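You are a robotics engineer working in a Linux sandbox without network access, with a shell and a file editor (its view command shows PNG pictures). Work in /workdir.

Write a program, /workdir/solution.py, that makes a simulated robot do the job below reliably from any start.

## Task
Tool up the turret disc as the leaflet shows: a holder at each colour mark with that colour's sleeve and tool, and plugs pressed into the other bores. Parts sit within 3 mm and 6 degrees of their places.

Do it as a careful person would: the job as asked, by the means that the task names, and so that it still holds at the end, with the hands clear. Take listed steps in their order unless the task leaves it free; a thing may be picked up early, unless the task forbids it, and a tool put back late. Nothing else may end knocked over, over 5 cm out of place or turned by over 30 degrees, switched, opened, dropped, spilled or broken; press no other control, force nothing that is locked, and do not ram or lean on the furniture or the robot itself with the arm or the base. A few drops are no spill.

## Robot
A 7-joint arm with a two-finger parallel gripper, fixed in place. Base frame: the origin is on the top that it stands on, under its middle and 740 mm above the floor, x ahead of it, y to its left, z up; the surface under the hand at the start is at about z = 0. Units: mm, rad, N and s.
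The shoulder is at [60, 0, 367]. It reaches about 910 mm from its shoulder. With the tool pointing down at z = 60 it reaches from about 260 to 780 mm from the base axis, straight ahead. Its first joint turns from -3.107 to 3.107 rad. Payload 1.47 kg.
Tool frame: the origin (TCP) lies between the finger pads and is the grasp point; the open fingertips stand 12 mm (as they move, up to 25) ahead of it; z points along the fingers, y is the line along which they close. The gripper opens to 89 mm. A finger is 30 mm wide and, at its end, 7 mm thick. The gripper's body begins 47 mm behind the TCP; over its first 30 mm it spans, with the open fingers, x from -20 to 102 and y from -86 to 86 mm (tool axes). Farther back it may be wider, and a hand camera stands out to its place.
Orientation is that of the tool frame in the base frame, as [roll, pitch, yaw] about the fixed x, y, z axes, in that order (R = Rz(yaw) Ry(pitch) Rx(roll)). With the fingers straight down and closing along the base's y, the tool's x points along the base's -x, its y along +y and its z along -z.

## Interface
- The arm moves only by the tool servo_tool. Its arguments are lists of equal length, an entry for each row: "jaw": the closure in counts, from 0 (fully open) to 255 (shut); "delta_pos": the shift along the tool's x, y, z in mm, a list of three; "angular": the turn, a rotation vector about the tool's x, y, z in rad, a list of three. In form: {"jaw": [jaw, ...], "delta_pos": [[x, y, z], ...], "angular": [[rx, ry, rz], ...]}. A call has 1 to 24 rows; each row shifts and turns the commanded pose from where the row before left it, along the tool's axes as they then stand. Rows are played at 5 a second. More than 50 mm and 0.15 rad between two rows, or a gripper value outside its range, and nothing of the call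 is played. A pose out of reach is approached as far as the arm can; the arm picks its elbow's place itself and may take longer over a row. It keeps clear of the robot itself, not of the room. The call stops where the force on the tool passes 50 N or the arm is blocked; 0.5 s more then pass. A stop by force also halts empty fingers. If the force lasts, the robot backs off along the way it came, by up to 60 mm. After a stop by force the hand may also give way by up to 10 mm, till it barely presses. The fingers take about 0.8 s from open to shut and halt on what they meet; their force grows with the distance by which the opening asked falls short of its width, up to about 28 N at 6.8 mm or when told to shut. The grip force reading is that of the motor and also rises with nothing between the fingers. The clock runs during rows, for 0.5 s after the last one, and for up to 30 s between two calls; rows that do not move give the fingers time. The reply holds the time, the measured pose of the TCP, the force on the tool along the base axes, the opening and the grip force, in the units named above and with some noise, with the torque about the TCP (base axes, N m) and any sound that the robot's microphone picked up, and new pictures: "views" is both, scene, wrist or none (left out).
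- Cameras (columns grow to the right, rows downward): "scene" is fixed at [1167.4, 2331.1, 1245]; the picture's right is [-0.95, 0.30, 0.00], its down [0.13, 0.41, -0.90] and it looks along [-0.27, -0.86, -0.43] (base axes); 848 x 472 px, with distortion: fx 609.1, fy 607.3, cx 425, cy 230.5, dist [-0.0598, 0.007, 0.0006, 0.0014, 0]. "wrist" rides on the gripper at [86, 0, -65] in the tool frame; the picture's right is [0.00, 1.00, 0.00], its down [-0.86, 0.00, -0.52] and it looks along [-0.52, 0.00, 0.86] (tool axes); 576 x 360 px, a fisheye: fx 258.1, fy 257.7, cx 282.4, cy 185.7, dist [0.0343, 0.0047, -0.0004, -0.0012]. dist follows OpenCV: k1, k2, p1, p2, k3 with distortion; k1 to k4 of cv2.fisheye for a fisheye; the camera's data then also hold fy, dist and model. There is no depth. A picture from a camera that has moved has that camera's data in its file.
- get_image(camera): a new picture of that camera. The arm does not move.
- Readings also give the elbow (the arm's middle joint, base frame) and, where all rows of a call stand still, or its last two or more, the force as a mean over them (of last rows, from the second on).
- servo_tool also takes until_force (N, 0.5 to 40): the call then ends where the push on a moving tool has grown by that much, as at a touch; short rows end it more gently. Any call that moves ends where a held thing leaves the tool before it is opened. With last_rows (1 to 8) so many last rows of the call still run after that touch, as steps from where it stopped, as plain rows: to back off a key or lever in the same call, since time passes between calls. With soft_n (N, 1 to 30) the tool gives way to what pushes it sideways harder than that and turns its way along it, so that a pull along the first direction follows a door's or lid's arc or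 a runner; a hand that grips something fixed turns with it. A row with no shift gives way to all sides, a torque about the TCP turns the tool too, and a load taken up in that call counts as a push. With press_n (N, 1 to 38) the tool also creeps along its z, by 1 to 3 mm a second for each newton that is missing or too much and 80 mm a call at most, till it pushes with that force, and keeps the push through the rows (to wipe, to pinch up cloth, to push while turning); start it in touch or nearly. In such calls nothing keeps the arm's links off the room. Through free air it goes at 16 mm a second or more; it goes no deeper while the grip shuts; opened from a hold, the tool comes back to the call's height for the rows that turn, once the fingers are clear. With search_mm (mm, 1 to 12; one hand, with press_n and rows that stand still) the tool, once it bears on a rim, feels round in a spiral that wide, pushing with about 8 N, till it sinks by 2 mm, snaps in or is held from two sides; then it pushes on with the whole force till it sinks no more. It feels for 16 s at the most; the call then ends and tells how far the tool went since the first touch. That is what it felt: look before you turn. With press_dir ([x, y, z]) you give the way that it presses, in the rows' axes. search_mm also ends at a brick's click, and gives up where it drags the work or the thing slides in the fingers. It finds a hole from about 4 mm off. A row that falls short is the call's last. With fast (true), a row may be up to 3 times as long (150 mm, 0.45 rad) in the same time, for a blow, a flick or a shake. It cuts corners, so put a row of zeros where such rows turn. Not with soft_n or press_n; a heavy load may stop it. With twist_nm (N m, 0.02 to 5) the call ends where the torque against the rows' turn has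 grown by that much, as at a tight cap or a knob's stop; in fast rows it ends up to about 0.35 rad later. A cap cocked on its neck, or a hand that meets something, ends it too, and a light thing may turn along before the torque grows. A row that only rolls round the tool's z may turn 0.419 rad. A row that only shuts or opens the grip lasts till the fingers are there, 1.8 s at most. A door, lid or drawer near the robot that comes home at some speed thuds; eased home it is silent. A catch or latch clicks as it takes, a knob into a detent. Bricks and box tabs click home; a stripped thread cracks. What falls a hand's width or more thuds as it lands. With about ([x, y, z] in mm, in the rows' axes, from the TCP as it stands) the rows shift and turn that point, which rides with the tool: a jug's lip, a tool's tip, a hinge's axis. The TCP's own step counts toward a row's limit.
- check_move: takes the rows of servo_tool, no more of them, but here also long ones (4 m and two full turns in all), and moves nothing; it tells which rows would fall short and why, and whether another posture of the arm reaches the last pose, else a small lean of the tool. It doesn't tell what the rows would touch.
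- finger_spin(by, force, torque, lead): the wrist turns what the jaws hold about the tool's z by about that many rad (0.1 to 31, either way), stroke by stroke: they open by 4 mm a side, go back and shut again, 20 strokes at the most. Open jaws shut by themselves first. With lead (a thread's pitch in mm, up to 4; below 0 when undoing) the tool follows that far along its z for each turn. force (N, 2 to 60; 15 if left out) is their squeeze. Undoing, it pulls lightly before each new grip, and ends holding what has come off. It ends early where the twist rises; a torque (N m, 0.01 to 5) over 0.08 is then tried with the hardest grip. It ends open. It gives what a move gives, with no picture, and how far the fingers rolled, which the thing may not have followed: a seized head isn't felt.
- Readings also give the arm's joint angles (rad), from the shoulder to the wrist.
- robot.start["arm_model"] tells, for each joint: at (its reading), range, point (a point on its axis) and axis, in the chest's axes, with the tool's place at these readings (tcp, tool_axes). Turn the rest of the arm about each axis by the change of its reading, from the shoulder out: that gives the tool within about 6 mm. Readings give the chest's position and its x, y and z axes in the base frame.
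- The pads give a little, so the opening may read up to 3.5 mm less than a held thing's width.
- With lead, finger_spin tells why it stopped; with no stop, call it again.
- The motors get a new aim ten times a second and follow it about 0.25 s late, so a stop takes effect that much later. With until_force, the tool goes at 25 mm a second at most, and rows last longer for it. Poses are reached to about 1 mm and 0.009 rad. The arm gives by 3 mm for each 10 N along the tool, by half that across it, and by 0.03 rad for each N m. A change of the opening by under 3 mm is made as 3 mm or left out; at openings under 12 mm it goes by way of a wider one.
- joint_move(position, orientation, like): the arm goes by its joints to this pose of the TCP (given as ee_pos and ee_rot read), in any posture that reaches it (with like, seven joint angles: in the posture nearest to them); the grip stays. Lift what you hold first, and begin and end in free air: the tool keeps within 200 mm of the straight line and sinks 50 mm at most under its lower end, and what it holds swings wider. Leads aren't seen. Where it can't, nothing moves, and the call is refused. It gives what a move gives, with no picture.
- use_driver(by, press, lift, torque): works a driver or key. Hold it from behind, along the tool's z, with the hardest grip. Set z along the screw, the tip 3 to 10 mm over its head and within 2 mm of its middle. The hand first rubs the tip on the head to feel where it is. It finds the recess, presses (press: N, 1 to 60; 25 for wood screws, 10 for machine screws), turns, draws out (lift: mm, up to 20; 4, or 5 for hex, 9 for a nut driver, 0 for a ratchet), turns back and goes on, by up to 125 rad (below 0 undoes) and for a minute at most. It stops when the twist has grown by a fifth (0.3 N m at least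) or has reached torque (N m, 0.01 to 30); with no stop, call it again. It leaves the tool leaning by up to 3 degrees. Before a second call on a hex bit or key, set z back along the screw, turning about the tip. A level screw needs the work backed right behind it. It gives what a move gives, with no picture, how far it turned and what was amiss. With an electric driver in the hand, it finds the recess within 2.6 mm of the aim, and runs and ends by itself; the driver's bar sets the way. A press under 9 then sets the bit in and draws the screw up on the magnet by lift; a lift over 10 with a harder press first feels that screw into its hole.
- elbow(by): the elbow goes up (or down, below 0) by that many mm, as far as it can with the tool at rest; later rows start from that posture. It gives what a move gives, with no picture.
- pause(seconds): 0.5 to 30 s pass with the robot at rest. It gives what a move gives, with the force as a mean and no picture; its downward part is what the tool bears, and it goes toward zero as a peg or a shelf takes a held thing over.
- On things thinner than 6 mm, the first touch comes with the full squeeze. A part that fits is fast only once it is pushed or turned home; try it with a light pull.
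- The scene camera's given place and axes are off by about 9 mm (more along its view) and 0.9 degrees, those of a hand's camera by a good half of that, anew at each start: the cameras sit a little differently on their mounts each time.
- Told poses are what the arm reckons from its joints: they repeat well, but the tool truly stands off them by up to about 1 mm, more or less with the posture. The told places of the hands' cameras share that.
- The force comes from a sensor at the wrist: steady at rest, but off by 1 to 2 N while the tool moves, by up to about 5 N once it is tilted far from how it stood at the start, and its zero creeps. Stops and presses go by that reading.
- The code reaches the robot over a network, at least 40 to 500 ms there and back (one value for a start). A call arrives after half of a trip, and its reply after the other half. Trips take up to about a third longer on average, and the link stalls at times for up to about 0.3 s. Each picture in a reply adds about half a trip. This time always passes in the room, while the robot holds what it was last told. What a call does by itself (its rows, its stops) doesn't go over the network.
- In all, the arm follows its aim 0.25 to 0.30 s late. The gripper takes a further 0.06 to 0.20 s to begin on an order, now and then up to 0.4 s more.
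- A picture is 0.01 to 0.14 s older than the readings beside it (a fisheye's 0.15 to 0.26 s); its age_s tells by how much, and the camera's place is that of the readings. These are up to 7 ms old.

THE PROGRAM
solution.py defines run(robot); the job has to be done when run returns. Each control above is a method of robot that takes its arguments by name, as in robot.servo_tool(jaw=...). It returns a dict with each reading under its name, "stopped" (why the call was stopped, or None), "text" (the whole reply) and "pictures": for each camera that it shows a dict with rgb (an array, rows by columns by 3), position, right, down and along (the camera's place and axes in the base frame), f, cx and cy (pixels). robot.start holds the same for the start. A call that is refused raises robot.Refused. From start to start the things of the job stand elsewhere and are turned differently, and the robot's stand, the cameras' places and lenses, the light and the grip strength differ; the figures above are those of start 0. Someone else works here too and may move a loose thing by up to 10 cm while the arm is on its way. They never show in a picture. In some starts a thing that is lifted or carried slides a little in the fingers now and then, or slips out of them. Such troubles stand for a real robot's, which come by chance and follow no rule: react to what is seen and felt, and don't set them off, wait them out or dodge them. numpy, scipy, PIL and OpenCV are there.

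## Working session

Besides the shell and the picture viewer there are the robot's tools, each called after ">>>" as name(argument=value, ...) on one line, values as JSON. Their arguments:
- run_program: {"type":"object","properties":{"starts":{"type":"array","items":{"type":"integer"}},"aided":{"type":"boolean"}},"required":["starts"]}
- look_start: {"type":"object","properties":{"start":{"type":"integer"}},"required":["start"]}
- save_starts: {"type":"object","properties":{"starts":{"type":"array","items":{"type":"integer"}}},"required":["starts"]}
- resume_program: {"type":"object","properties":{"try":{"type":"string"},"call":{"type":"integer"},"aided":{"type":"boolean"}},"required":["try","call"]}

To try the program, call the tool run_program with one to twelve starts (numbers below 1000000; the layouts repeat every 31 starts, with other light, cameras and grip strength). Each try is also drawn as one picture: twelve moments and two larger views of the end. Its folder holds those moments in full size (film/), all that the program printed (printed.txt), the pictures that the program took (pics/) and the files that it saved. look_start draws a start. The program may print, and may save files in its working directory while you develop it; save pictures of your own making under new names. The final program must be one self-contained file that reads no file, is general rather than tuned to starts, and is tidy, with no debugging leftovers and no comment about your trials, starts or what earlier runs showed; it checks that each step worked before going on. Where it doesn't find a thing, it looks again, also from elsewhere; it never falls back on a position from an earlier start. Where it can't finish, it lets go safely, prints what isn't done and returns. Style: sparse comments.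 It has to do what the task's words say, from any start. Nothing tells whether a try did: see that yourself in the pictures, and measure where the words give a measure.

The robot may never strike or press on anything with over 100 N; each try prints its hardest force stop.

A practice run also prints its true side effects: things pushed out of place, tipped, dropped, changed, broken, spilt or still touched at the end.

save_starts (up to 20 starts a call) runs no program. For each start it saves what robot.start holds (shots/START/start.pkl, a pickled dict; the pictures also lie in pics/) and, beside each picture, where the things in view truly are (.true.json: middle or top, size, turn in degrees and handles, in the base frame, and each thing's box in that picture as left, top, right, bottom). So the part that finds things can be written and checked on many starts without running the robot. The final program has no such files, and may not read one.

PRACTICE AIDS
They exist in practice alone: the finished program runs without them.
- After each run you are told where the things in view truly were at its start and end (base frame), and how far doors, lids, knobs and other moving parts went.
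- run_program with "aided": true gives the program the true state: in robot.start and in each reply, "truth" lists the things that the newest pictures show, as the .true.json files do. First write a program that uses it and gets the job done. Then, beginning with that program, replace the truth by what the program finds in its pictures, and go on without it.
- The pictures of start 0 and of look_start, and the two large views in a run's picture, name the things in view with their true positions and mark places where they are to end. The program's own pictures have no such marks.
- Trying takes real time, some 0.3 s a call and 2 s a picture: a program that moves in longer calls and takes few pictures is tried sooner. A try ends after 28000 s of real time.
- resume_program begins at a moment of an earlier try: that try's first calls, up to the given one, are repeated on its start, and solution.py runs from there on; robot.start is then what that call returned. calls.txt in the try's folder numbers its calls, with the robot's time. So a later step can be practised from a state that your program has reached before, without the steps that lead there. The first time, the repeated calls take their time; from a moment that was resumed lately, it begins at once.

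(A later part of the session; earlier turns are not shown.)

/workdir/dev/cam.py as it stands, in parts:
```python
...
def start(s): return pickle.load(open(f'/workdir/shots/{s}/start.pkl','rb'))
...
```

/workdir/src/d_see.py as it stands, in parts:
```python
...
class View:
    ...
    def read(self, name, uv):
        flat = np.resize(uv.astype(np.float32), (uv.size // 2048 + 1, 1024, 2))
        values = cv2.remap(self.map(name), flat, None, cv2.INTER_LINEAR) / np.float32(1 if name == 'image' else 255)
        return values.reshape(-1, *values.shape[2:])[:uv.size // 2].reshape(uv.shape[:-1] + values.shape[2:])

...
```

```bash
cd /workdir; cat > dev/t2.py <<'E'
import re,glob,numpy as np
for f in sorted(glob.glob('../runs/01[4-9]*/log.txt')+glob.glob('../runs/02*/log.txt')):
    L=open(f).read().split('\n')
    for i,l in enumerate(L):
        m=re.search(r'^\s+(pick|put ) yaw.* q \[(.*?)\]',l)
        if m:
            q=[float(x) for x in m.group(2).split()]
            if q[3]>=2.8:
                out=next((x for x in L[i:i+40] if '!!' in x or 'fit done' in x or 'SURVEY' in x),'')
                print(f[8:20],m.group(1),q,out[12:70])
E
cd dev; python3 t2.py; grep -n -B12 -A3 "1256 2556.7     miss" ../runs/021_start210/log.txt | cut -c1-700
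```

```text
014_start15/ put  [-1.0, -0.0, -0.0, 3.0, 0.0, 0.2, -0.0]   !! expect_at the hand met something on its way
014_start15/ pick [-0.2, 0.3, -0.0, 3.0, -0.0, -0.2, -0.0] fit done 138s
014_start3/l put  [-0.6, 0.0, -0.0, 2.9, -0.0, 0.2, 0.0] fit done 74s
014_start3/l put  [-0.8, 0.0, -0.0, 2.8, -0.0, 0.3, 0.7] fit done 70s
014_start3/l put  [-0.5, 0.1, -0.0, 2.8, -0.0, 0.3, -0.4] fit done 61s
014_start3/l put  [-0.5, -0.1, -0.0, 2.8, 0.0, 0.3, -0.0] fit done 67s
014_start3/l pick [-1.8, 0.2, 0.1, 2.8, -2.7, -0.1, 1.8] fit done 69s
014_start3/l put  [-0.8, -0.1, -0.0, 2.9, -0.0, 0.3, -0.0] fit done 69s
014_start3/l pick [-1.3, 0.4, 0.1, 3.0, -0.3, -0.4, 2.3]   !! expect_at the arm fell short
014_start3/l pick [-1.9, -0.1, -0.0, 2.9, -0.0, 0.3, 0.7] fit done 132s
014_start3/l pick [-1.7, -0.2, -0.0, 3.0, -0.0, 0.4, 0.0] fit done 115s
014_start3/l pick [-1.4, -0.2, -0.0, 3.0, -0.0, 0.3, -0.0] fit done 98s
014_start3/l put  [-0.8, -0.3, -0.0, 2.8, -0.0, 0.6, -0.0] fit done 98s
014_start3/l pick [-1.2, 0.0, -0.0, 2.9, -0.0, 0.2, -0.0] fit done 79s
014_start33/ put  [-0.6, 0.4, 0.0, 2.8, -0.3, -0.6, -0.1] fit done 88s
014_start48/ put  [-0.1, 0.1, -0.0, 2.8, -0.0, 0.2, 0.0] fit done 98s
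014_start48/ put  [0.2, -0.1, -0.0, 3.1, -0.0, 0.2, -0.0] fit done 76s
014_start48/ put  [0.0, -0.1, -0.0, 3.0, -0.0, 0.2, 0.7] fit done 63s
014_start48/ put  [0.4, -0.0, -0.0, 2.9, 0.0, 0.2, -0.4] fit done 67s
014_start48/ pick [-1.2, 0.2, -0.4, 2.8, -2.4, -0.1, 2.5] fit done 80s
014_start48/ put  [0.4, -0.2, -0.0, 2.9, -0.0, 0.4, -0.0] fit done 80s
014_start48/ pick [-0.9, 0.3, 0.2, 2.8, 2.7, -0.2, 0.0]   !! pick the green sleeve is not where it was
014_start48/ put  [-0.0, -0.2, -0.0, 3.0, 0.1, 0.4, -2.3]   !! pick the green sleeve is not where it was
014_start48/ pick [-0.9, 0.3, 0.2, 2.8, 2.7, -0.2, 0.0]   !! pick the green sleeve is not where it was
014_start48/ put  [-0.0, -0.2, -0.0, 3.0, 0.1, 0.4, -2.3]   !! pick the green sleeve is not where it was
014_start48/ pick [-0.9, 0.3, 0.2, 2.8, 2.7, -0.2, 0.0]   !! pick the green sleeve is not where it was
014_start48/ put  [-0.0, -0.2, -0.0, 3.0, 0.1, 0.4, -2.3]   !! pick the green sleeve is not where it was
014_start48/ pick [-0.9, 0.3, 0.2, 2.8, 2.7, -0.2, 0.0]   !! pick the green sleeve is not where it was
014_start48/ put  [-0.0, -0.2, -0.0, 3.0, 0.1, 0.4, -2.3]   !! pick the green sleeve is not where it was
014_start48/ pick [-0.9, 0.3, 0.2, 2.8, 2.7, -0.2, 0.0]   !! pick the green sleeve is not where it was
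014_start48/ put  [-0.0, -0.2, -0.0, 3.0, 0.1, 0.4, -2.3]   !! pick the green sleeve is not where it was
014_start48/ pick [-0.9, 0.3, 0.2, 2.8, 2.7, -0.2, 0.0]   !! pick the green sleeve is not where it was
014_start48/ put  [-0.0, -0.2, -0.0, 3.0, 0.1, 0.4, -2.3]   !! pick the green sleeve is not where it was
014_start5/l pick [-1.2, 0.3, -0.1, 2.8, 2.7, -0.1, -1.7] fit done 170s
014_start5/l put  [-0.7, -0.0, 0.0, 2.8, -0.0, 0.3, 0.0] fit done 130s
014_start5/l pick [-0.9, 0.2, 0.0, 2.9, 0.0, 0.1, -0.6] fit done 93s
014_start5/l pick [-1.7, -0.1, 0.0, 3.0, 0.0, 0.3, 0.9] fit done 84s
014_start5/l pick [-1.5, -0.2, 0.0, 3.0, 0.0, 0.4, 0.1] fit done 71s
014_start5/l pick [-1.3, -0.1, 0.0, 2.9, 0.0, 0.3, 0.0] fit done 78s
014_start5/l pick [-1.1, 0.1, 0.0, 2.9, 0.0, 0.2, -0.0] fit done 87s
014_start52/ put  [0.6, 0.1, -0.0, 2.8, -0.0, 0.1, 0.1]   !! pick the blanking plug is not where it was
014_start52/ put  [0.7, 0.1, -0.0, 2.8, -0.0, 0.3, 0.0] fit done 90s
014_start52/ pick [1.4, 0.3, -0.0, 2.9, -0.0, -0.0, -0.9] fit done 69s
014_start52/ put  [0.9, -0.1, 0.0, 3.0, -0.0, 0.2, 0.0] fit done 69s
014_start54/ pick [-2.5, 0.1, -0.0, 3.0, -0.0, -0.0, 2.2]   !! pick the blue sleeve is not where it was
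014_start54/ pick [-2.5, 0.1, -0.0, 3.0, -0.0, -0.0, 2.2]   !! pick the blue sleeve is not where it was
014_start54/ pick [-2.5, 0.1, -0.0, 3.0, -0.0, -0.0, 2.2]   !! pick the blue sleeve is not where it was
014_start54/ pick [-2.5, 0.1, -0.0, 3.0, -0.0, -0.0, 2.2]   !! pick the blue sleeve is not where it was
014_start54/ pick [-2.5, 0.1, -0.0, 3.0, -0.0, -0.0, 2.2]   !! pick the blue sleeve is not where it was
014_start54/ pick [-2.5, 0.1, -0.0, 3.0, -0.0, -0.0, 2.2]   !! pick the blue sleeve is not where it was
014_start82/ put  [-0.1, 0.1, -0.0, 2.8, -0.0, 0.2, 0.0] fit done 108s
014_start82/ put  [0.2, -0.1, 0.0, 3.0, 0.0, 0.2, -0.0]   !! pick the blanking plug is not in the fingers
014_start82/ put  [0.2, -0.1, 0.0, 3.0, 0.0, 0.2, -0.0] fit done 93s
015_start113 put  [-0.0, 0.1, 0.0, 2.8, -0.0, 0.2, 0.0] fit done 146s
015_start113 put  [0.2, -0.1, 0.0, 3.1, -0.0, 0.2, -0.0] fit done 104s
015_start113 put  [0.0, -0.1, 0.0, 3.0, -0.0, 0.2, 0.7] fit done 68s
015_start113 put  [0.4, -0.0, 0.0, 2.9, -0.0, 0.2, -0.4] fit done 65s
015_start113 pick [-1.5, 0.3, -0.0, 2.8, -0.0, 0.1, 0.0] fit done 96s
015_start113 put  [0.4, -0.2, 0.0, 2.9, -0.0, 0.4, -0.0] fit done 96s
015_start113 pick [-0.8, 0.3, 0.2, 2.8, 2.7, -0.2, 0.0] fit done 154s
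015_start113 put  [-0.0, -0.2, -0.0, 3.0, 0.1, 0.4, -2.3] fit done 154s
015_start113 pick [-0.3, 0.2, 0.0, 2.8, 2.7, -0.1, -0.4] fit done 82s
015_start113 pick [-1.2, -0.2, 0.0, 3.0, -0.0, 0.3, 0.5] fit done 64s
015_start113 pick [-1.0, -0.1, -0.0, 3.0, 0.0, 0.3, 0.1] fit done 65s
015_start113 put  [0.4, -0.3, 0.0, 2.9, -0.0, 0.6, -0.0] fit done 65s
015_start113 pick [-0.8, -0.1, 0.0, 3.1, 0.0, 0.3, 0.0] fit done 67s
015_start113 put  [0.0, -0.3, 0.0, 2.9, -0.0, 0.6, -0.1] fit done 67s
015_start113 pick [-0.5, -0.1, -0.0, 3.1, -0.0, 0.1, -0.0] fit done 59s
015_start46/ put  [-1.0, -0.0, 0.0, 3.0, 0.0, 0.2, -0.0] fit done 97s
015_start46/ pick [-0.2, 0.3, 0.0, 3.0, -0.0, -0.2, -0.0] fit done 101s
015_start46/ put  [-0.7, 0.1, 0.0, 2.8, 0.0, 0.3, -0.0] fit done 101s
015_start46/ put  [-1.2, 0.0, 0.0, 2.9, 0.0, 0.3, 0.4] fit done 74s
015_start46/ put  [-0.8, -0.0, 0.0, 2.9, 0.0, 0.2, -0.7] fit done 82s
015_start46/ pick [-2.1, 0.2, 0.0, 2.9, 0.0, 0.1, 0.1] fit done 85s
015_start46/ put  [-0.8, -0.2, 0.0, 2.9, 0.0, 0.4, -0.0] fit done 85s
015_start46/ pick [-1.9, 0.2, 0.0, 3.0, 0.0, 0.0, 0.3] fit done 68s
015_start46/ put  [-1.2, -0.1, 0.0, 2.9, 0.0, 0.4, -0.0] fit done 68s
015_start56/ put  [-0.1, 0.1, 0.0, 2.8, 0.0, 0.2, 0.0] fit done 143s
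015_start56/ put  [0.2, -0.1, -0.0, 3.1, 0.0, 0.2, -0.0] fit done 99s
015_start56/ put  [0.0, -0.1, 0.0, 3.0, 0.0, 0.2, 0.7] fit done 81s
015_start56/ put  [0.4, -0.0, 0.0, 2.9, 0.0, 0.2, -0.4] fit done 83s
015_start56/ pick [-1.2, 0.2, -0.4, 2.8, -2.4, -0.1, 2.5] fit done 125s
015_start56/ put  [0.4, -0.2, 0.0, 2.9, 0.0, 0.4, -0.0] fit done 125s
015_start56/ pick [-0.9, 0.3, 0.2, 2.8, 2.7, -0.2, 0.0] fit done 135s
015_start56/ put  [0.1, -0.2, 0.0, 3.0, -0.1, 0.4, 2.3] fit done 135s
015_start56/ pick [0.5, 0.3, -0.1, 2.8, -2.7, -0.1, 0.0] fit done 77s
015_start56/ pick [-1.2, -0.2, -0.0, 3.0, 0.0, 0.3, 0.5] fit done 65s
015_start56/ pick [-1.0, -0.1, -0.0, 3.0, 0.0, 0.3, 0.2] fit done 67s
015_start56/ put  [0.4, -0.3, 0.0, 2.9, -0.0, 0.6, -0.0] fit done 67s
015_start56/ pick [-0.8, -0.1, -0.0, 3.1, 0.0, 0.3, 0.0] fit done 76s
015_start56/ put  [0.0, -0.3, 0.0, 2.9, -0.0, 0.6, -0.1] fit done 76s
015_start56/ pick [-0.5, -0.1, -0.0, 3.1, 0.0, 0.1, -0.0] fit done 62s
015_start62/ put  [0.2, 0.1, -0.0, 2.8, 0.0, 0.2, 0.0] fit done 108s
015_start62/ put  [0.0, 0.1, -0.0, 2.8, 0.0, 0.3, 0.7] fit done 94s
015_start62/ pick [-1.0, 0.1, -0.3, 3.0, -1.1, -0.0, 0.6] fit done 68s
015_start62/ pick [-0.7, 0.1, -0.3, 3.0, -1.2, -0.0, 0.2] fit done 70s
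015_start62/ put  [0.0, -0.0, -0.0, 2.8, 0.0, 0.4, 0.0] fit done 70s
015_start64/ pick [-0.7, 0.1, 0.0, 3.0, 0.4, 0.1, 0.0] fit done 63s
015_start64/ pick [-1.2, -0.0, -0.0, 3.1, -0.0, 0.1, -0.9] fit done 69s
015_start64/ pick [-1.0, -0.1, -0.0, 3.0, -0.0, 0.2, -0.6] fit done 60s
015_start64/ pick [-0.9, -0.1, -0.0, 2.9, -0.0, 0.3, 0.0] fit done 60s
015_start64/ pick [-0.7, 0.1, -0.0, 2.8, -0.0, 0.2, -0.0] fit done 61s
015_start78/ put  [-1.0, -0.0, 0.0, 3.0, -0.0, 0.2, 0.1] fit done 104s
015_start78/ pick [-0.5, 0.3, -0.0, 2.9, -0.0, -0.1, 1.0] fit done 118s
015_start78/ put  [-0.7, 0.1, 0.0, 2.8, -0.0, 0.3, -0.0] fit done 118s
015_start78/ put  [-1.2, 0.0, 0.0, 2.9, -0.0, 0.3, 0.4] fit done 85s
015_start78/ put  [-0.8, -0.0, 0.0, 2.9, -0.0, 0.2, -0.7] fit done 68s
015_start78/ pick [-2.1, 0.2, -0.0, 2.9, -0.0, 0.1, 0.1] fit done 79s
015_start78/ put  [-0.8, -0.2, 0.0, 2.9, -0.0, 0.4, -0.0] fit done 79s
015_start78/ pick [-1.9, 0.2, -0.0, 3.0, -0.0, 0.0, -0.4]   !! pick the green sleeve is not in the fingers
015_start78/ put  [-1.2, -0.1, 0.0, 2.9, -0.0, 0.4, -0.0]   !! pick the green sleeve is not in the fingers
015_start78/ pick [-1.9, 0.2, -0.0, 3.0, -0.0, 0.0, -0.4] fit done 56s
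015_start78/ put  [-1.2, -0.1, 0.0, 2.9, -0.0, 0.4, -0.0] fit done 56s
015_start79/ put  [-0.1, 0.1, -0.0, 2.8, 0.0, 0.2, 0.0] fit done 102s
015_start79/ put  [0.2, -0.1, -0.0, 3.1, -0.0, 0.2, -0.0] fit done 94s
015_start79/ put  [0.0, -0.1, -0.0, 3.0, 0.0, 0.2, 0.7] fit done 92s
015_start79/ put  [0.4, -0.0, -0.0, 2.9, 0.0, 0.2, -0.4] fit done 95s
015_start79/ pick [-1.2, 0.2, -0.4, 2.8, -2.4, -0.1, 2.5] fit done 117s
015_start79/ put  [0.4, -0.2, -0.0, 2.9, 0.0, 0.4, -0.0] fit done 117s
015_start79/ pick [-0.9, 0.3, 0.2, 2.8, 2.7, -0.2, 0.1] fit done 174s
015_start79/ put  [-0.0, -0.2, -0.0, 3.0, 0.1, 0.4, -2.3] fit done 174s
015_start79/ pick [-0.2, 0.1, 0.0, 3.0, -1.0, 0.3, -0.1] fit done 68s
015_start79/ pick [-1.2, -0.2, -0.0, 3.0, 0.0, 0.3, 0.5] fit done 52s
015_start79/ pick [-1.0, -0.1, -0.0, 3.0, 0.0, 0.3, 0.1] fit done 60s
015_start79/ put  [0.4, -0.3, 0.0, 2.9, -0.0, 0.6, -0.0] fit done 60s
015_start79/ pick [-0.8, -0.1, -0.0, 3.1, -0.0, 0.3, -0.0] fit done 70s
015_start79/ put  [0.0, -0.3, 0.0, 2.9, -0.0, 0.6, -0.1] fit done 70s
015_start79/ pick [-0.5, -0.1, -0.0, 3.1, -0.0, 0.1, -0.0] fit done 62s
015_start83/ put  [0.6, 0.1, 0.0, 2.8, -0.0, 0.3, 0.0] fit done 132s
015_start83/ put  [0.9, -0.1, -0.0, 3.0, -0.0, 0.2, 0.0] fit done 119s
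015_start83/ pick [1.4, 0.3, -0.0, 2.9, -0.0, -0.0, 0.5] fit done 105s
015_start83/ put  [0.7, -0.0, 0.0, 2.9, -0.0, 0.2, 0.6] fit done 74s
015_start83/ put  [1.1, -0.0, -0.0, 2.9, -0.0, 0.2, -0.4] fit done 71s
015_start83/ pick [-0.5, 0.1, -0.3, 3.0, -1.1, -0.0, 0.9] fit done 76s
015_start83/ put  [1.1, -0.2, -0.0, 2.9, -0.0, 0.4, 0.0] fit done 76s
015_start83/ put  [0.7, -0.2, -0.0, 3.0, 0.2, 0.4, -1.6]   !! expect_at the arm fell short
015_start83/ put  [0.7, -0.2, 0.0, 3.0, -0.0, 0.4, 0.0] fit done 56s
015_start85/ put  [-1.5, 0.1, 0.0, 2.8, -0.0, 0.3, 0.0] fit done 98s
015_start85/ pick [-2.5, 0.1, -0.0, 3.0, -0.0, -0.0, 2.4] fit done 76s
015_start85/ pick [-2.3, 0.1, -0.0, 3.0, -0.0, -0.0, -0.2] fit done 56s
015_start85/ pick [-1.9, 0.3, 0.1, 2.8, 0.3, 0.0, 1.7] SURVEY
015_start85/ pick [-2.5, 0.0, 0.0, 2.8, -0.0, 0.3, 0.8] fit done 55s
015_start85/ pick [-2.4, -0.1, 0.0, 2.8, -0.0, 0.4, -0.0] fit done 85s
015_start85/ pick [-2.2, -0.0, 0.0, 2.8, -0.0, 0.4, -0.0] fit done 60s
015_start85/ pick [-2.0, 0.1, 0.0, 2.8, -0.0, 0.2, -0.0] fit done 55s
018_start109 put  [-1.0, -0.0, 0.0, 3.0, 0.0, 0.2, 0.0] fit done 74s
018_start109 pick [-0.5, 0.3, 0.0, 2.9, -0.0, -0.1, 1.0] fit done 63s
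018_start109 put  [-0.7, 0.1, 0.0, 2.8, 0.0, 0.3, -0.0] fit done 63s
018_start109 put  [-1.2, 0.0, 0.0, 2.9, 0.0, 0.3, 0.4] fit done 57s
018_start109 put  [-0.8, -0.0, 0.0, 2.9, 0.0, 0.2, -0.7] fit done 59s
018_start109 pick [-2.1, 0.2, 0.0, 2.9, 0.0, 0.1, 0.1] fit done 58s
018_start109 put  [-0.8, -0.2, 0.0, 2.9, 0.0, 0.4, -0.0] fit done 58s
018_start109 pick [-1.9, 0.2, 0.0, 3.0, 0.0, 0.0, 0.3] fit done 66s
018_start109 put  [-1.2, -0.1, 0.0, 2.9, 0.0, 0.4, -0.0] fit done 66s
018_start109 put  [-0.8, -0.3, 0.0, 2.9, 0.0, 0.5, 0.1] fit done 72s
018_start109 pick [-1.8, -0.0, 0.0, 2.8, 0.0, 0.4, -0.0] fit done 66s
018_start109 put  [-1.2, -0.3, 0.0, 2.8, 0.0, 0.6, 0.1] fit done 66s
018_start109 pick [-1.6, 0.1, 0.0, 2.8, 0.0, 0.2, -0.0]   !! fit the spot drill is not in its place
018_start114 put  [0.6, 0.1, -0.0, 2.8, -0.0, 0.3, 0.0] fit done 94s
018_start114 put  [0.9, -0.1, -0.0, 3.0, -0.0, 0.2, 0.0] fit done 71s
018_start114 pick [1.4, 0.3, -0.0, 2.9, -0.0, -0.0, -0.9] fit done 59s
018_start114 put  [0.7, -0.0, -0.0, 2.9, -0.0, 0.2, 0.6] fit done 58s
018_start114 put  [1.1, -0.0, -0.0, 2.9, -0.0, 0.2, -0.4] fit done 57s
018_start114 pick [-0.5, 0.1, -0.3, 3.0, -1.2, -0.0, 1.0] fit done 57s
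018_start114 put  [1.1, -0.2, -0.0, 2.9, -0.0, 0.4, 0.0] fit done 57s
018_start114 put  [0.7, -0.2, -0.0, 3.0, 0.2, 0.4, -1.6]   !! pick the green sleeve is not in the fingers
018_start114 put  [0.7, -0.2, -0.0, 3.0, 0.2, 0.4, -1.6] fit done 105s
018_start114 pick [-0.4, -0.1, -0.0, 2.9, -0.0, 0.3, 0.5] fit done 68s
018_start114 pick [-0.2, -0.2, -0.0, 3.0, -0.0, 0.4, -0.2] fit done 69s
018_start114 put  [1.1, -0.4, -0.0, 2.9, -0.0, 0.7, 0.0] fit done 69s
018_start114 pick [-0.0, -0.2, -0.0, 3.0, -0.0, 0.3, -0.0] fit done 66s
018_start114 put  [0.7, -0.4, -0.0, 2.9, -0.0, 0.7, 0.0] fit done 66s
018_start114 pick [0.2, -0.0, -0.0, 3.0, -0.0, 0.2, 0.0] fit done 71s
018_start32/ put  [-1.0, -0.0, -0.0, 3.0, -0.0, 0.2, 0.0]   !! pick the blanking plug is not where it was
018_start32/ put  [-1.0, -0.0, -0.0, 3.0, -0.0, 0.2, 0.0] fit done 87s
018_start32/ pick [-0.4, 0.3, -0.0, 2.9, -0.0, -0.1, 0.6] fit done 70s
018_start32/ put  [-0.7, 0.1, -0.0, 2.8, -0.0, 0.3, -0.0] fit done 70s
018_start32/ put  [-1.2, 0.0, 0.0, 2.9, -0.0, 0.3, 0.4] fit done 57s
018_start32/ put  [-0.8, -0.0, 0.0, 2.9, -0.0, 0.2, -0.7] fit done 71s
018_start32/ pick [-2.1, 0.2, -0.0, 2.9, -0.0, 0.1, 0.1] fit done 71s
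018_start32/ put  [-0.8, -0.2, -0.0, 3.0, -0.0, 0.4, -0.0] fit done 71s
018_start32/ pick [-1.9, 0.2, -0.0, 3.0, -0.0, 0.0, -0.4] fit done 65s
018_start32/ put  [-1.2, -0.1, 0.0, 2.9, -0.0, 0.4, -0.0] fit done 65s
018_start32/ put  [-0.8, -0.3, -0.0, 2.9, 0.0, 0.6, 0.2] fit done 75s
018_start32/ pick [-1.8, -0.0, 0.0, 2.8, -0.0, 0.4, -0.0] fit done 78s
018_start32/ put  [-1.2, -0.4, 0.0, 2.8, 0.0, 0.6, 0.2] fit done 78s
018_start32/ pick [-1.6, 0.1, 0.0, 2.8, -0.0, 0.2, -0.0] fit done 70s
018_start35/ pick [-0.6, 0.2, 0.2, 2.9, 2.7, -0.1, -0.1] fit done 117s
018_start35/ pick [-0.3, 0.2, -0.2, 2.8, -2.7, -0.1, 0.1] fit done 115s
018_start35/ pick [0.1, 0.2, -0.0, 2.8, -0.0, 0.1, -0.5] fit done 76s
018_start35/ pick [-0.8, -0.1, 0.0, 3.1, 0.2, 0.2, 0.5] fit done 96s
018_start35/ pick [-0.6, -0.1, 0.0, 3.0, -0.1, 0.3, -0.3] fit done 87s
018_start35/ pick [-0.4, -0.1, -0.0, 3.0, -0.0, 0.2, -0.6] fit done 78s
018_start35/ pick [-0.2, 0.0, -0.0, 2.9, -0.0, 0.2, 0.0] fit done 77s
018_start37/ put  [-0.6, 0.0, -0.0, 2.9, 0.0, 0.2, 0.0] fit done 66s
018_start37/ put  [-0.8, 0.0, 0.0, 2.8, 0.0, 0.3, 0.7] fit done 55s
018_start37/ put  [-0.5, 0.1, -0.0, 2.8, 0.0, 0.3, -0.5] fit done 56s
018_start37/ pick [-2.0, 0.3, 0.0, 2.8, -0.0, 0.1, 1.1] fit done 65s
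018_start37/ put  [-0.5, -0.0, -0.0, 2.8, 0.0, 0.4, -0.0] fit done 65s
018_start37/ pick [-1.2, 0.3, -0.1, 2.8, 2.7, -0.1, -1.7] fit done 81s
018_start37/ put  [-0.8, -0.1, -0.0, 2.9, 0.0, 0.3, -0.0] fit done 81s
< truncated lines 202-300 >
....1, -0.0, 3.0, -0.0, -0.0, 0.0] fit done 62s
019_start142 pick [-1.1, 0.2, -0.0, 2.8, -0.0, 0.1, 0.7] fit done 62s
019_start142 pick [-1.8, 0.0, -0.0, 2.8, -0.0, 0.3, 0.7] fit done 67s
019_start142 pick [-1.6, -0.0, -0.0, 2.8, -0.0, 0.4, 0.0] fit done 76s
019_start142 pick [-1.5, -0.0, -0.0, 2.8, -0.0, 0.4, 0.0] fit done 71s
019_start142 pick [-1.3, 0.1, -0.0, 2.8, -0.0, 0.2, 0.0] fit done 74s
019_start143 put  [-1.0, -0.0, -0.0, 3.0, 0.0, 0.2, 0.0] fit done 71s
019_start143 pick [-0.3, 0.3, -0.0, 2.8, 0.0, 0.0, -0.0] fit done 80s
019_start143 put  [-0.7, 0.1, -0.0, 2.8, 0.0, 0.3, -0.0] fit done 80s
019_start143 put  [-1.2, 0.0, -0.0, 2.9, 0.0, 0.3, 0.4] fit done 69s
019_start143 put  [-0.8, -0.0, -0.0, 2.9, 0.0, 0.2, -0.7] fit done 67s
019_start143 put  [-0.8, -0.1, 0.0, 2.8, -0.0, 0.7, -0.0] fit done 72s
019_start143 pick [-1.9, 0.2, -0.0, 3.0, 0.0, 0.0, 0.4] fit done 62s
019_start143 put  [-1.2, -0.1, -0.0, 2.9, 0.0, 0.4, -0.0] fit done 62s
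019_start143 pick [-1.7, 0.1, -0.0, 3.0, -0.0, 0.0, 0.0] fit done 65s
019_start143 put  [-0.8, -0.3, -0.0, 2.9, 0.0, 0.6, -0.0] fit done 66s
019_start143 pick [-1.8, -0.0, -0.0, 2.8, 0.0, 0.4, -0.0] fit done 65s
019_start143 put  [-1.2, -0.3, -0.0, 2.8, 0.0, 0.6, -0.0] fit done 65s
019_start143 pick [-1.6, 0.1, -0.0, 2.8, 0.0, 0.2, -0.0] fit done 67s
019_start146 put  [0.4, 0.1, 0.0, 2.8, 0.0, 0.3, -0.0] fit done 67s
019_start146 pick [-0.3, 0.2, -0.2, 2.8, -2.7, -0.1, 0.4] fit done 78s
019_start146 pick [-0.2, 0.1, -0.3, 3.0, -1.3, -0.0, -0.0] fit done 67s
019_start146 pick [-0.8, -0.1, 0.0, 3.1, 0.2, 0.2, 0.5] fit done 71s
019_start146 pick [-0.6, -0.1, 0.0, 3.0, -0.1, 0.3, -0.2] fit done 63s
019_start146 pick [-0.4, -0.1, 0.0, 3.0, 0.0, 0.2, -0.6] fit done 67s
019_start146 pick [-0.2, 0.0, 0.0, 2.9, 0.0, 0.2, 0.0] fit done 66s
019_start148 pick [-1.2, 0.3, -0.1, 2.8, 2.7, -0.1, -1.7] fit done 95s
019_start148 put  [-0.7, 0.0, 0.0, 2.8, -0.0, 0.3, 0.0] fit done 89s
019_start148 pick [-1.0, 0.1, 0.0, 3.1, 0.0, -0.0, -0.0] fit done 68s
019_start148 pick [-1.7, -0.1, -0.0, 3.0, 0.0, 0.3, 0.9] fit done 91s
019_start148 pick [-1.5, -0.2, -0.0, 3.0, 0.0, 0.4, 0.0] fit done 86s
019_start148 pick [-1.3, -0.1, -0.0, 2.9, 0.0, 0.3, -0.0] fit done 82s
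019_start148 pick [-1.1, 0.1, -0.0, 2.9, 0.0, 0.2, -0.0] fit done 87s
020_start158 put  [-0.6, 0.0, 0.0, 2.9, -0.0, 0.2, 0.0] fit done 67s
020_start158 put  [-0.8, 0.0, 0.0, 2.8, -0.0, 0.3, 0.7] fit done 60s
020_start158 put  [-0.6, 0.1, 0.1, 2.9, 0.0, -0.1, -0.0] fit done 65s
020_start158 put  [0.0, -0.8, -1.7, 2.8, 2.0, -0.5, -1.2] SURVEY
020_start158 put  [-0.8, -0.1, -0.0, 2.9, 0.0, 0.3, -0.0] fit done 77s
020_start158 pick [0.0, 0.5, -0.9, 3.0, -0.7, -0.3, -0.0] SURVEY
020_start158 put  [-1.9, 0.2, -0.0, 3.0, -0.0, 0.0, -1.8] SURVEY
020_start158 pick [-1.7, -0.2, 0.0, 3.0, -0.0, 0.4, -0.0] fit done 91s
020_start158 pick [-1.4, -0.2, 0.0, 3.0, -0.0, 0.3, 0.0] fit done 100s
020_start158 put  [-0.8, -0.3, 0.0, 2.8, 0.0, 0.6, -0.0] fit done 100s
020_start158 pick [-1.3, 0.0, 0.0, 2.9, -0.0, 0.2, -0.0] fit done 72s
020_start166 put  [0.2, 0.1, 0.0, 2.8, -0.0, 0.2, 0.0] fit done 65s
020_start166 put  [0.0, 0.1, 0.0, 2.8, -0.0, 0.3, 0.7] fit done 54s
020_start166 put  [-1.5, 0.3, 0.0, 2.9, 1.4, 0.3, 0.0] SURVEY
020_start166 pick [-0.7, 0.1, -0.3, 3.0, -1.2, -0.0, 0.2] fit done 70s
020_start166 put  [0.0, -0.0, 0.0, 2.8, -0.0, 0.4, 0.0] fit done 70s
020_start166 pick [-0.1, 0.2, 0.0, 2.8, -0.6, 0.4, -0.2] fit done 68s
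020_start166 pick [-1.0, -0.1, 0.0, 2.9, -0.0, 0.3, 0.7] fit done 72s
020_start166 put  [-0.9, 0.1, -0.0, 3.1, 0.0, -0.1, -2.2] SURVEY
020_start166 pick [-0.9, 0.1, -0.0, 3.1, 0.0, -0.1, 0.9] fit done 65s
020_start166 pick [-0.6, -0.1, 0.0, 2.9, -0.0, 0.3, 0.0] fit done 52s
020_start166 pick [-1.1, 0.9, -0.2, 2.8, -1.4, -1.1, -0.6] SURVEY
020_start166 put  [0.3, 0.3, -0.1, 2.9, -2.1, 0.6, 0.3] SURVEY
020_start171 put  [-1.0, -0.0, 0.0, 3.0, 0.0, 0.2, 0.0] fit done 72s
020_start171 pick [-0.5, 0.3, -0.0, 2.9, -0.0, -0.1, 1.0] fit done 74s
020_start171 put  [-0.7, 0.1, 0.0, 2.8, 0.0, 0.3, -0.0] fit done 74s
020_start171 put  [-0.9, 0.9, 0.3, 2.9, -0.2, -1.1, 2.6] SURVEY
020_start178 put  [-1.5, 0.1, 0.0, 2.8, -0.0, 0.3, 0.0] fit done 73s
020_start181 put  [-0.7, 0.1, -0.0, 2.8, 0.0, 0.3, -0.0] fit done 73s
020_start181 pick [-1.8, 0.1, 0.0, 3.0, 0.0, 0.0, 0.4] fit done 57s
020_start181 pick [-1.6, 0.1, 0.0, 3.0, 0.0, -0.0, 0.0] fit done 49s
020_start181 pick [-0.6, 0.2, 0.0, 3.0, 0.0, -0.0, 0.3] fit done 51s
020_start181 pick [-1.6, -0.0, -0.0, 2.8, 0.0, 0.4, 0.0] fit done 81s
020_start181 pick [-1.5, -0.0, -0.0, 2.8, 0.0, 0.4, 0.0] fit done 53s
020_start181 pick [-1.3, 0.1, -0.0, 2.8, 0.0, 0.2, 0.0] fit done 75s
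020_start182 put  [-0.4, 0.2, -0.3, 2.8, 0.0, 0.0, 0.3] fit done 56s
020_start182 pick [-1.6, 0.1, -0.0, 3.0, -0.0, -0.0, 0.6] fit done 62s
020_start182 pick [-1.3, 0.1, -0.0, 3.0, -0.0, 0.0, -0.0] fit done 60s
020_start182 put  [-1.7, 0.2, -0.0, 2.9, -0.0, 0.1, -0.7] SURVEY
020_start182 pick [-1.5, -0.0, 0.0, 2.8, -0.0, 0.4, -0.0] fit done 96s
020_start182 pick [-1.3, 0.0, 0.0, 2.8, -0.0, 0.4, -0.0] fit done 55s
020_start183 put  [0.6, 0.1, -0.0, 2.8, -0.0, 0.3, 0.0] fit done 90s
020_start183 put  [0.9, -0.1, -0.0, 3.0, -0.0, 0.2, 0.0] fit done 64s
020_start183 put  [0.7, -0.0, -0.0, 2.9, -0.0, 0.2, 0.6] fit done 58s
020_start183 put  [1.1, -0.0, -0.0, 2.9, -0.0, 0.2, -0.4] fit done 64s
020_start183 put  [1.5, 0.7, 0.2, 2.8, 0.9, -1.1, -0.0] SURVEY
020_start183 pick [-0.5, 0.1, -0.3, 3.0, -1.1, -0.0, 0.3] fit done 58s
020_start183 put  [1.1, -0.2, -0.0, 2.9, -0.0, 0.4, 0.0] fit done 58s
020_start183 put  [0.7, -0.2, 0.0, 3.0, -0.2, 0.4, 1.5] fit done 62s
020_start183 pick [0.4, 0.3, -0.0, 2.8, 0.0, 0.1, 1.2] fit done 51s
020_start183 pick [-0.2, -0.2, -0.0, 3.0, -0.0, 0.4, -0.2] fit done 112s
020_start183 put  [1.1, -0.4, -0.0, 2.9, -0.0, 0.7, 0.0] fit done 112s
020_start183 pick [-0.0, -0.2, -0.0, 3.0, -0.0, 0.3, -0.0] fit done 101s
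020_start183 put  [0.7, -0.4, -0.0, 2.9, -0.0, 0.7, 0.0] fit done 101s
020_start183 pick [0.2, -0.0, -0.0, 3.0, -0.0, 0.2, 0.0] fit done 71s
020_start184 put  [-1.0, -0.0, -0.0, 3.0, 0.0, 0.2, 0.0] fit done 74s
020_start184 put  [-0.7, 0.1, 0.0, 2.8, 0.0, 0.3, -0.0] fit done 64s
020_start184 pick [-0.4, 0.3, 0.0, 3.0, -0.0, -0.1, 0.3] fit done 69s
020_start184 put  [-1.2, 0.0, 0.0, 2.9, 0.0, 0.3, 0.4] fit done 48s
020_start184 pick [-1.9, 0.2, 0.0, 3.0, 0.0, 0.0, 0.4] fit done 57s
020_start184 put  [-1.2, -0.1, 0.0, 2.9, 0.0, 0.4, -0.0] fit done 57s
020_start184 pick [-1.7, 0.1, 0.0, 3.0, 0.0, -0.0, 0.0] fit done 55s
020_start184 put  [-0.9, 0.3, -0.3, 3.1, -0.5, -0.7, -0.0] SURVEY
020_start184 put  [-0.8, -0.3, 0.0, 2.9, -0.0, 0.6, 0.2] fit done 138s
020_start184 pick [-1.8, 0.1, 0.0, 2.8, 0.0, 0.3, -0.0] fit done 75s
020_start184 put  [-1.2, -0.3, 0.0, 2.9, -0.0, 0.5, -0.0] fit done 75s
020_start184 pick [-1.6, 0.1, 0.0, 2.8, 0.0, 0.2, 0.0] fit done 63s
020_start185 put  [-1.0, -0.0, 0.0, 3.0, 0.0, 0.2, 0.0] fit done 70s
020_start185 put  [-0.7, 0.1, -0.0, 2.8, -0.0, 0.3, -0.0] fit done 70s
020_start185 put  [-1.2, 0.0, 0.0, 2.9, -0.0, 0.3, 0.4] fit done 76s
020_start185 put  [-0.8, -0.0, -0.0, 2.9, 0.0, 0.2, -0.7] fit done 61s
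020_start185 pick [-2.1, 0.2, 0.0, 2.9, -0.0, 0.1, 0.1] fit done 51s
020_start185 put  [-0.8, -0.2, 0.0, 2.9, 0.0, 0.4, -0.0] fit done 51s
020_start185 pick [-1.9, 0.2, -0.0, 2.9, -0.0, 0.0, -0.4] fit done 43s
020_start185 put  [-1.2, -0.1, 0.0, 2.9, 0.0, 0.4, -0.0] fit done 43s
020_start185 pick [-0.9, 0.3, -0.4, 2.8, -0.1, 0.1, 1.9] fit done 51s
020_start185 put  [-0.8, -0.3, 0.0, 2.9, 0.0, 0.6, 0.2] fit done 74s
020_start185 put  [-2.0, 0.2, -0.0, 3.0, -0.1, -0.0, -2.4] SURVEY
020_start185 pick [-1.6, 0.1, 0.0, 2.8, -0.0, 0.2, -0.0] fit done 75s
020_start185 pick [-2.0, 0.2, -0.0, 3.0, -0.0, -0.0, 0.7] fit done 58s
021_start186 put  [0.2, 0.1, -0.0, 2.8, -0.0, 0.2, 0.0] fit done 50s
021_start186 put  [0.0, 0.1, -0.0, 2.8, -0.0, 0.3, 0.7] fit done 55s
021_start186 pick [-1.0, 0.1, -0.3, 3.0, -1.2, -0.0, 1.4] fit done 56s
021_start186 pick [-0.7, 0.1, -0.3, 3.0, -1.2, -0.0, 0.3] fit done 68s
021_start186 put  [0.0, -0.0, -0.0, 2.8, -0.0, 0.4, 0.0] fit done 68s
021_start186 pick [-0.8, -0.0, -0.0, 3.0, -0.0, 0.2, 0.9] SURVEY
021_start186 put  [-0.5, 0.2, -0.0, 3.0, -0.0, -0.0, -0.0] SURVEY
021_start186 pick [-0.5, 0.2, -0.0, 3.0, -0.0, -0.0, 0.0] fit done 101s
021_start186 pick [-0.4, 0.1, -0.0, 2.9, -0.0, 0.2, 0.0] fit done 60s
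021_start189 put  [-0.6, 0.0, 0.0, 2.9, -0.0, 0.2, 0.0] fit done 60s
021_start189 put  [-0.8, 0.0, 0.0, 2.8, -0.0, 0.3, 0.7] fit done 66s
021_start189 put  [-0.5, 0.1, 0.1, 2.9, 0.0, -0.1, -0.0] fit done 77s
021_start189 put  [-0.5, -0.1, -0.0, 2.8, 0.0, 0.3, -0.0] fit done 70s
021_start189 pick [-1.2, 0.3, -0.1, 2.8, 2.7, -0.1, -1.7] fit done 77s
021_start189 put  [-0.8, -0.1, 0.0, 2.9, 0.0, 0.3, -0.0] fit done 77s
021_start189 pick [-1.1, 0.3, 0.0, 2.8, 2.1, 0.4, 0.0] fit done 59s
021_start189 put  [-1.6, 0.1, 0.0, 3.0, -0.1, 0.3, -0.0] SURVEY
021_start189 put  [-1.7, 0.6, -0.3, 2.9, -1.3, -0.9, -0.7] SURVEY
021_start189 pick [-1.7, -0.2, 0.0, 3.0, -0.0, 0.4, 0.0]   !! fit the twist drill is not in its place
021_start189 pick [-0.1, 0.3, -0.0, 2.8, 1.8, 0.3, 0.1] fit done 109s
021_start189 pick [-1.4, -0.2, 0.0, 3.0, -0.0, 0.3, 0.0] fit done 70s
021_start189 put  [-0.8, -0.3, 0.0, 2.8, -0.0, 0.6, -0.0] fit done 70s
021_start194 put  [-1.0, -0.0, -0.0, 3.0, -0.0, 0.2, -0.0] fit done 78s
021_start194 put  [-1.2, 0.0, -0.0, 2.9, -0.0, 0.3, 0.3] fit done 62s
021_start194 put  [-0.8, -0.0, -0.0, 2.9, -0.0, 0.2, -0.7] fit done 56s
021_start194 pick [-1.9, 0.2, -0.0, 3.0, -0.0, 0.0, -0.4] fit done 83s
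021_start194 put  [-1.2, -0.1, -0.0, 2.9, -0.0, 0.4, -0.0] fit done 83s
021_start194 pick [-1.4, 0.2, -0.0, 2.9, -0.0, -0.0, -1.4] fit done 60s
021_start197 put  [0.2, 0.1, -0.0, 2.8, -0.0, 0.2, 0.0] fit done 65s
021_start197 put  [0.3, 0.3, 0.0, 2.8, -0.0, -0.4, -0.0]   !! expect_at the hand met something on its way
021_start197 put  [0.0, 0.1, 0.0, 2.8, -0.0, 0.3, 0.7] fit done 51s
021_start201 pick [-0.2, 0.3, 0.0, 3.0, 0.0, -0.2, -0.0] fit done 54s
021_start201 put  [-1.0, -0.0, 0.0, 3.0, -0.0, 0.2, 0.0] fit done 54s
021_start201 put  [-0.7, 0.1, 0.0, 2.9, 0.1, 0.0, -0.1] fit done 58s
021_start201 put  [-1.2, 0.0, 0.0, 2.9, -0.0, 0.3, 0.4] fit done 57s
021_start201 put  [-0.8, -0.0, 0.0, 2.9, -0.0, 0.2, -0.7] fit done 52s
021_start201 pick [-2.1, 0.2, 0.0, 2.9, -0.0, 0.1, 0.1] fit done 55s
021_start201 put  [-0.8, -0.2, 0.0, 3.0, -0.0, 0.4, -0.0] fit done 55s
021_start201 pick [-1.9, 0.2, -0.0, 3.0, -0.0, 0.0, -0.4] fit done 49s
021_start201 put  [-1.2, -0.1, 0.0, 2.9, -0.0, 0.4, -0.0] fit done 49s
021_start201 put  [-2.7, 0.4, -0.1, 3.0, -1.2, -0.4, 0.0]   !! set_down the core drill sits badly in the fingers
021_start201 put  [-0.8, -0.3, 0.0, 2.9, -0.0, 0.6, 0.1] fit done 47s
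021_start201 pick [-1.8, -0.0, 0.0, 2.8, -0.0, 0.4, -0.0] fit done 46s
021_start201 put  [-1.2, -0.4, 0.0, 2.8, -0.0, 0.6, 0.1] fit done 46s
021_start201 pick [-1.6, 0.1, 0.0, 2.8, -0.0, 0.2, -0.0] fit done 43s
021_start202 put  [-0.1, 0.4, -0.3, 2.8, -0.2, 0.5, 0.1] SURVEY
021_start202 pick [-0.5, 0.3, -0.1, 2.9, -0.9, 0.3, -2.5]   !! insert the blanking plug does not go in
021_start202 put  [-1.2, 0.0, -0.0, 2.9, 0.0, 0.3, 0.4] fit done 43s
021_start202 put  [-0.8, -0.0, -0.0, 2.9, 0.0, 0.2, -0.7] fit done 53s
021_start202 pick [-2.1, 0.2, -0.0, 2.9, 0.0, 0.1, 0.1] fit done 62s
021_start202 put  [-0.8, -0.2, -0.0, 3.0, 0.0, 0.4, -0.0] fit done 62s
021_start202 pick [-1.9, 0.2, -0.0, 3.0, 0.0, 0.0, -0.4] fit done 58s
021_start202 put  [-1.2, -0.1, -0.0, 2.9, 0.0, 0.4, -0.0] fit done 58s
021_start202 put  [-0.8, -0.3, -0.0, 2.9, 0.0, 0.5, -0.2] fit done 59s
021_start205 pick [-0.3, 0.3, -0.0, 2.8, 0.0, 0.0, -0.0] fit done 61s
021_start205 put  [-1.0, -0.0, -0.0, 3.0, -0.0, 0.2, -0.0] fit done 61s
021_start205 put  [-0.7, 0.1, -0.0, 2.8, -0.0, 0.3, -0.0] fit done 64s
021_start205 put  [-1.2, 0.0, -0.0, 2.9, -0.0, 0.3, 0.4] fit done 54s
021_start205 put  [-0.8, -0.0, -0.0, 2.9, -0.0, 0.2, -0.7] fit done 54s
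021_start205 put  [-0.8, -0.1, 0.0, 2.9, -0.0, 0.5, -0.0] fit done 69s
021_start205 pick [-1.9, 0.2, -0.0, 3.0, -0.0, 0.0, -0.4] fit done 51s
021_start205 put  [-1.2, -0.1, -0.0, 2.9, -0.0, 0.4, -0.0] fit done 51s
021_start205 put  [-1.7, 0.2, -0.0, 2.9, -0.0, 0.0, -1.3] SURVEY
021_start205 pick [-1.7, 0.2, -0.0, 2.9, -0.0, 0.0, -1.3] fit done 89s
021_start205 pick [-1.6, 0.1, -0.0, 2.8, -0.0, 0.2, -0.0] fit done 69s
021_start210 put  [-1.9, 0.6, -0.2, 2.9, -1.5, -0.7, -0.6] SURVEY
021_start210 pick [-1.3, 0.3, -0.1, 2.8, 2.7, -0.1, -1.7] fit done 81s
021_start210 pick [-1.1, 0.1, -0.0, 3.1, -0.0, -0.0, -0.0] fit done 60s
021_start210 pick [-1.1, 0.4, 0.2, 2.8, -0.6, 0.1, -2.5] SURVEY
021_start210 pick [-1.5, 0.0, -0.0, 2.8, 0.1, 0.4, 0.2] SURVEY
021_start210 pick [-1.4, 0.3, -0.2, 2.8, -2.7, -0.1, -0.6]   !! expect_at the arm fell short
021_start210 pick [-1.3, 0.3, 0.2, 2.8, 2.7, -0.1, 0.6]   !! expect_at the arm fell short
021_start210 pick [-1.2, 0.2, -0.0, 2.9, -0.0, 0.0, 1.5] fit done 71s
021_start210 pick [-1.5, 0.2, 0.0, 2.9, -0.1, 0.0, -2.5] fit done 81s
021_start210 pick [-1.1, 0.2, -0.6, 3.0, -1.0, -0.1, -2.5] fit done 52s
476-1239 2526.5   drift v373 [-0.   0.   0.5]
477-1243 2532.9   inserted foot [-0.8  0.4 -0.2] F [0.8 0.1 0.5]
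478-1246 2538.4   drift v374 [ 0.  -0.2 -0.1]
479-1246 2538.4   seen proud 0.0 v374 0.76
480-1246 2538.4 fit done 100s
481-1246 2538.4 == STEP reamer 2
482-1246 2538.4 pick  reamer f[  80.6 -103.3   30. ] a[ 0.181 -0.983  0.   ] s0.76 
483-        held reamer f[72.   0.  21.5] a[-1.  0. -0.] s0.00 short 0.0 cost 16.4 
484-        pick yaw 100 tz [-0.  0. -1.] w 19 lift 14 c 9.2 q [-1.4  0.3 -0.2  2.8 -2.7 -0.1 -0.6] out [ 0.1 -0.4  0.9] away [-0.  -0.8  0.5] 
485-        put  yaw -135 tz [ 0.7  0.7 -0. ] w 26 lift 48 c 0.9 q [-1.5  0.8  0.1  2.1  0.9  1.7  0.2] out [-0.5 -0.5  0.7] away [0. 0. 1.]
486-1254 2553.2   refit v375 reamer [-0.3  0.9  0. ] ang 1.6 0.65
487-1256 2556.7     stop:  ["out of reach, approached as far as the arm can: row 10 (row 10: the arm would meet the robot's body; short by 5.0 mm and 0.0 rad)"] [  94.7 -174.9   55.4] F [ 0.6 -0.3 -0.6] w 18.9
488:1256 2556.7     miss [-0.7  1.8 -3.9] q [-1.4   0.28 -0.21  2.78 -2.56 -0.12 -0.81] .782] | contact_force: [0.6, -0.3, -0.6] | moment: [0.09, 0.11, -0.01] | width: 18.9 | grasp_force: 0.1 | joint angles: [-1.395, 0.276, -0.209, 2.777, -2.564, -0.115, -0.81] | elbow: [72.1, -129.0, 634.8] | out of reach, approached as far as the arm can: row 10 (row 10: the arm would meet the robot's body; short by 5.0 mm and 0.0 rad) | joints allow a turn about the tool's z of: [0.698, -0.349] | chest position: [0.0, -0.1, 366.9] | chest axes: [[1.0, 0.0, 0.0], [0.0, 1.0, 0.0], [0.0, 0.0, 1.0]]
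489-1256 2556.7   !! expect_at the arm fell short
490-1258 2560.8   !! pick the arm fell short
491-1258 2560.8   !! fit the arm fell short
```

```bash
cd /workdir; cat > solution.py <<'E'
import numpy as np
def run(robot):
    def show(r): print(r['time'], r['ee_pos'], r['ee_rot'], r['joint angles'], r['contact_force'], r.get('stopped'))
    show(robot.start); print(robot.start['text'][-500:])
    for n in (2,2,2,2,4):
        r=robot.servo_tool(jaw=[255]*n, delta_pos=[[0,0,0]]*n, angular=[[0,0,0]]*n, views='none'); show(r)
    print(r['text'][-500:])
    show(robot.pause(seconds=1))
E
```

```text
(no output)
```

>>> resume_program(try="021_start197", call=350, aided=true)

```text
start 197: the program ran to its end; ended at 713 s after 6 calls; force stops 0; side effects: disc plug is still touched; picture: runs/022_start197/film.png
truly, at the start (base frame, mm): tool holder middle [728.0, 348.0, 36.0], turned -131.0 degrees; red sleeve middle [289.0, -24.0, 19.0], turned 75.0 degrees; spot drill middle [326.0, -117.0, 51.0], turned -135.0 degrees; tool holder middle [534.0, 220.0, 36.0], turned 73.0 degrees; green sleeve middle [218.0, -126.0, 25.0], turned -135.0 degrees; reamer middle [287.0, -156.0, 66.0], turned -135.0 degrees; tool holder middle [711.0, 209.0, 42.0], turned -135.0 degrees; blue sleeve middle [179.0, -165.0, 25.0], turned -135.0 degrees; twist drill middle [248.0, -195.0, 69.0], turned -135.0 degrees; tool holder middle [654.0, 152.0, 42.0], turned -135.0 degrees; core drill middle [209.0, -234.0, 61.0], turned -135.0 degrees; blanking plug middle [506.0, 447.0, 12.0], turned -169.0 degrees; blanking plug middle [605.0, 336.0, 12.0], turned -94.0 degrees; blanking plug middle [398.0, 371.0, 12.0], turned 122.0 degrees; blanking plug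 middle [430.0, 257.0, 12.0], turned 14.0 degrees; leaflet middle [523.0, -174.0, 133.0], turned -133.0 degrees
truly, at the end (base frame, mm): tool holder middle [728.0, 348.0, 36.0], turned -131.0 degrees; red sleeve middle [289.0, -24.0, 19.0], turned 75.0 degrees; spot drill middle [326.0, -117.0, 51.0], turned -135.0 degrees; tool holder middle [534.0, 220.0, 36.0], turned 73.0 degrees; green sleeve middle [218.0, -126.0, 25.0], turned -135.0 degrees; tool holder middle [711.0, 209.0, 42.0], turned -135.0 degrees; tool holder middle [654.0, 152.0, 42.0], turned -135.0 degrees; blanking plug middle [437.0, -16.0, 66.0], turned 147.0 degrees; blanking plug middle [363.0, 58.0, 66.0], turned -79.0 degrees; blanking plug middle [512.0, 312.0, 12.0], turned 134.0 degrees; blanking plug middle [436.0, 133.0, 138.0], turned 167.0 degrees; leaflet middle [523.0, -174.0, 133.0], turned -133.0 degrees
706.2 [428.1, 130.0, 162.9] [-3.14, -0.403, 0.349] [0.524, -0.031, -0.154, 2.854, 0.131, -0.086, -0.113] [-1.8, -0.9, 0.4] None
time: 706.2
ee_pos: [428.1, 130.0, 162.9]
ee_rot: [-3.14, -0.403, 0.349]
contact_force: [-1.8, -0.9, 0.4]
moment: [0.12, -0.23, 0.0]
width: 27.6
grasp_force: 28.3
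joint angles: [0.524, -0.031, -0.154, 2.854, 0.131, -0.086, -0.113]
elbow: [101.0, 14.1, 661.9]
chest position: [-0.3, 0.1, 367.2]
chest axes: [[1.0, 0.0, 0.0], [0.0, 1.0, 0.0], [0.0, 0.0, 1.0]]
707.2 [428.3, 130.7, 163.8] [-3.14, -0.405, 0.349] [0.527, -0.035, -0.155, 2.855, 0.133, -0.086, -0.115] [-2.0, 0.5, -0.1] None
708.3 [428.1, 130.5, 163.5] [-3.14, -0.403, 0.349] [0.531, -0.033, -0.161, 2.854, 0.136, -0.084, -0.117] [-1.9, 0.5, 0.1] None
709.2 [428.3, 130.4, 163.6] [-3.14, -0.403, 0.349] [0.532, -0.033, -0.161, 2.854, 0.136, -0.084, -0.117] [-1.9, 0.4, 0.2] None
710.2 [428.3, 130.4, 163.6] [-3.14, -0.403, 0.349] [0.532, -0.033, -0.161, 2.854, 0.136, -0.084, -0.117] [-1.7, 0.5, 0.0] None
711.5 [428.3, 130.4, 163.6] [-3.14, -0.403, 0.349] [0.532, -0.033, -0.161, 2.854, 0.136, -0.084, -0.117] [-1.8, 0.5, 0.1] None
time: 711.5
ee_pos: [428.3, 130.4, 163.6]
ee_rot: [-3.14, -0.403, 0.349]
contact_force: [-1.8, 0.5, 0.1]
mean force: [-1.83, 0.45, 0.11]
moment: [-0.02, -0.23, -0.08]
width: 27.6
grasp_force: 27.9
joint angles: [0.532, -0.033, -0.161, 2.854, 0.136, -0.084, -0.117]
elbow: [99.9, 14.0, 661.9]
joints allow a turn about the tool's z of: [3.491, -3.491]
chest position: [-0.3, 0.1, 367.2]
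chest axes: [[1.0, 0.0, 0.0], [0.0, 1.0, 0.0], [0.0, 0.0, 1.0]]
713.1 [428.3, 130.4, 163.6] [-3.14, -0.403, 0.349] [0.532, -0.033, -0.161, 2.854, 0.136, -0.084, -0.117] [-1.8, 0.4, 0.1] None
```

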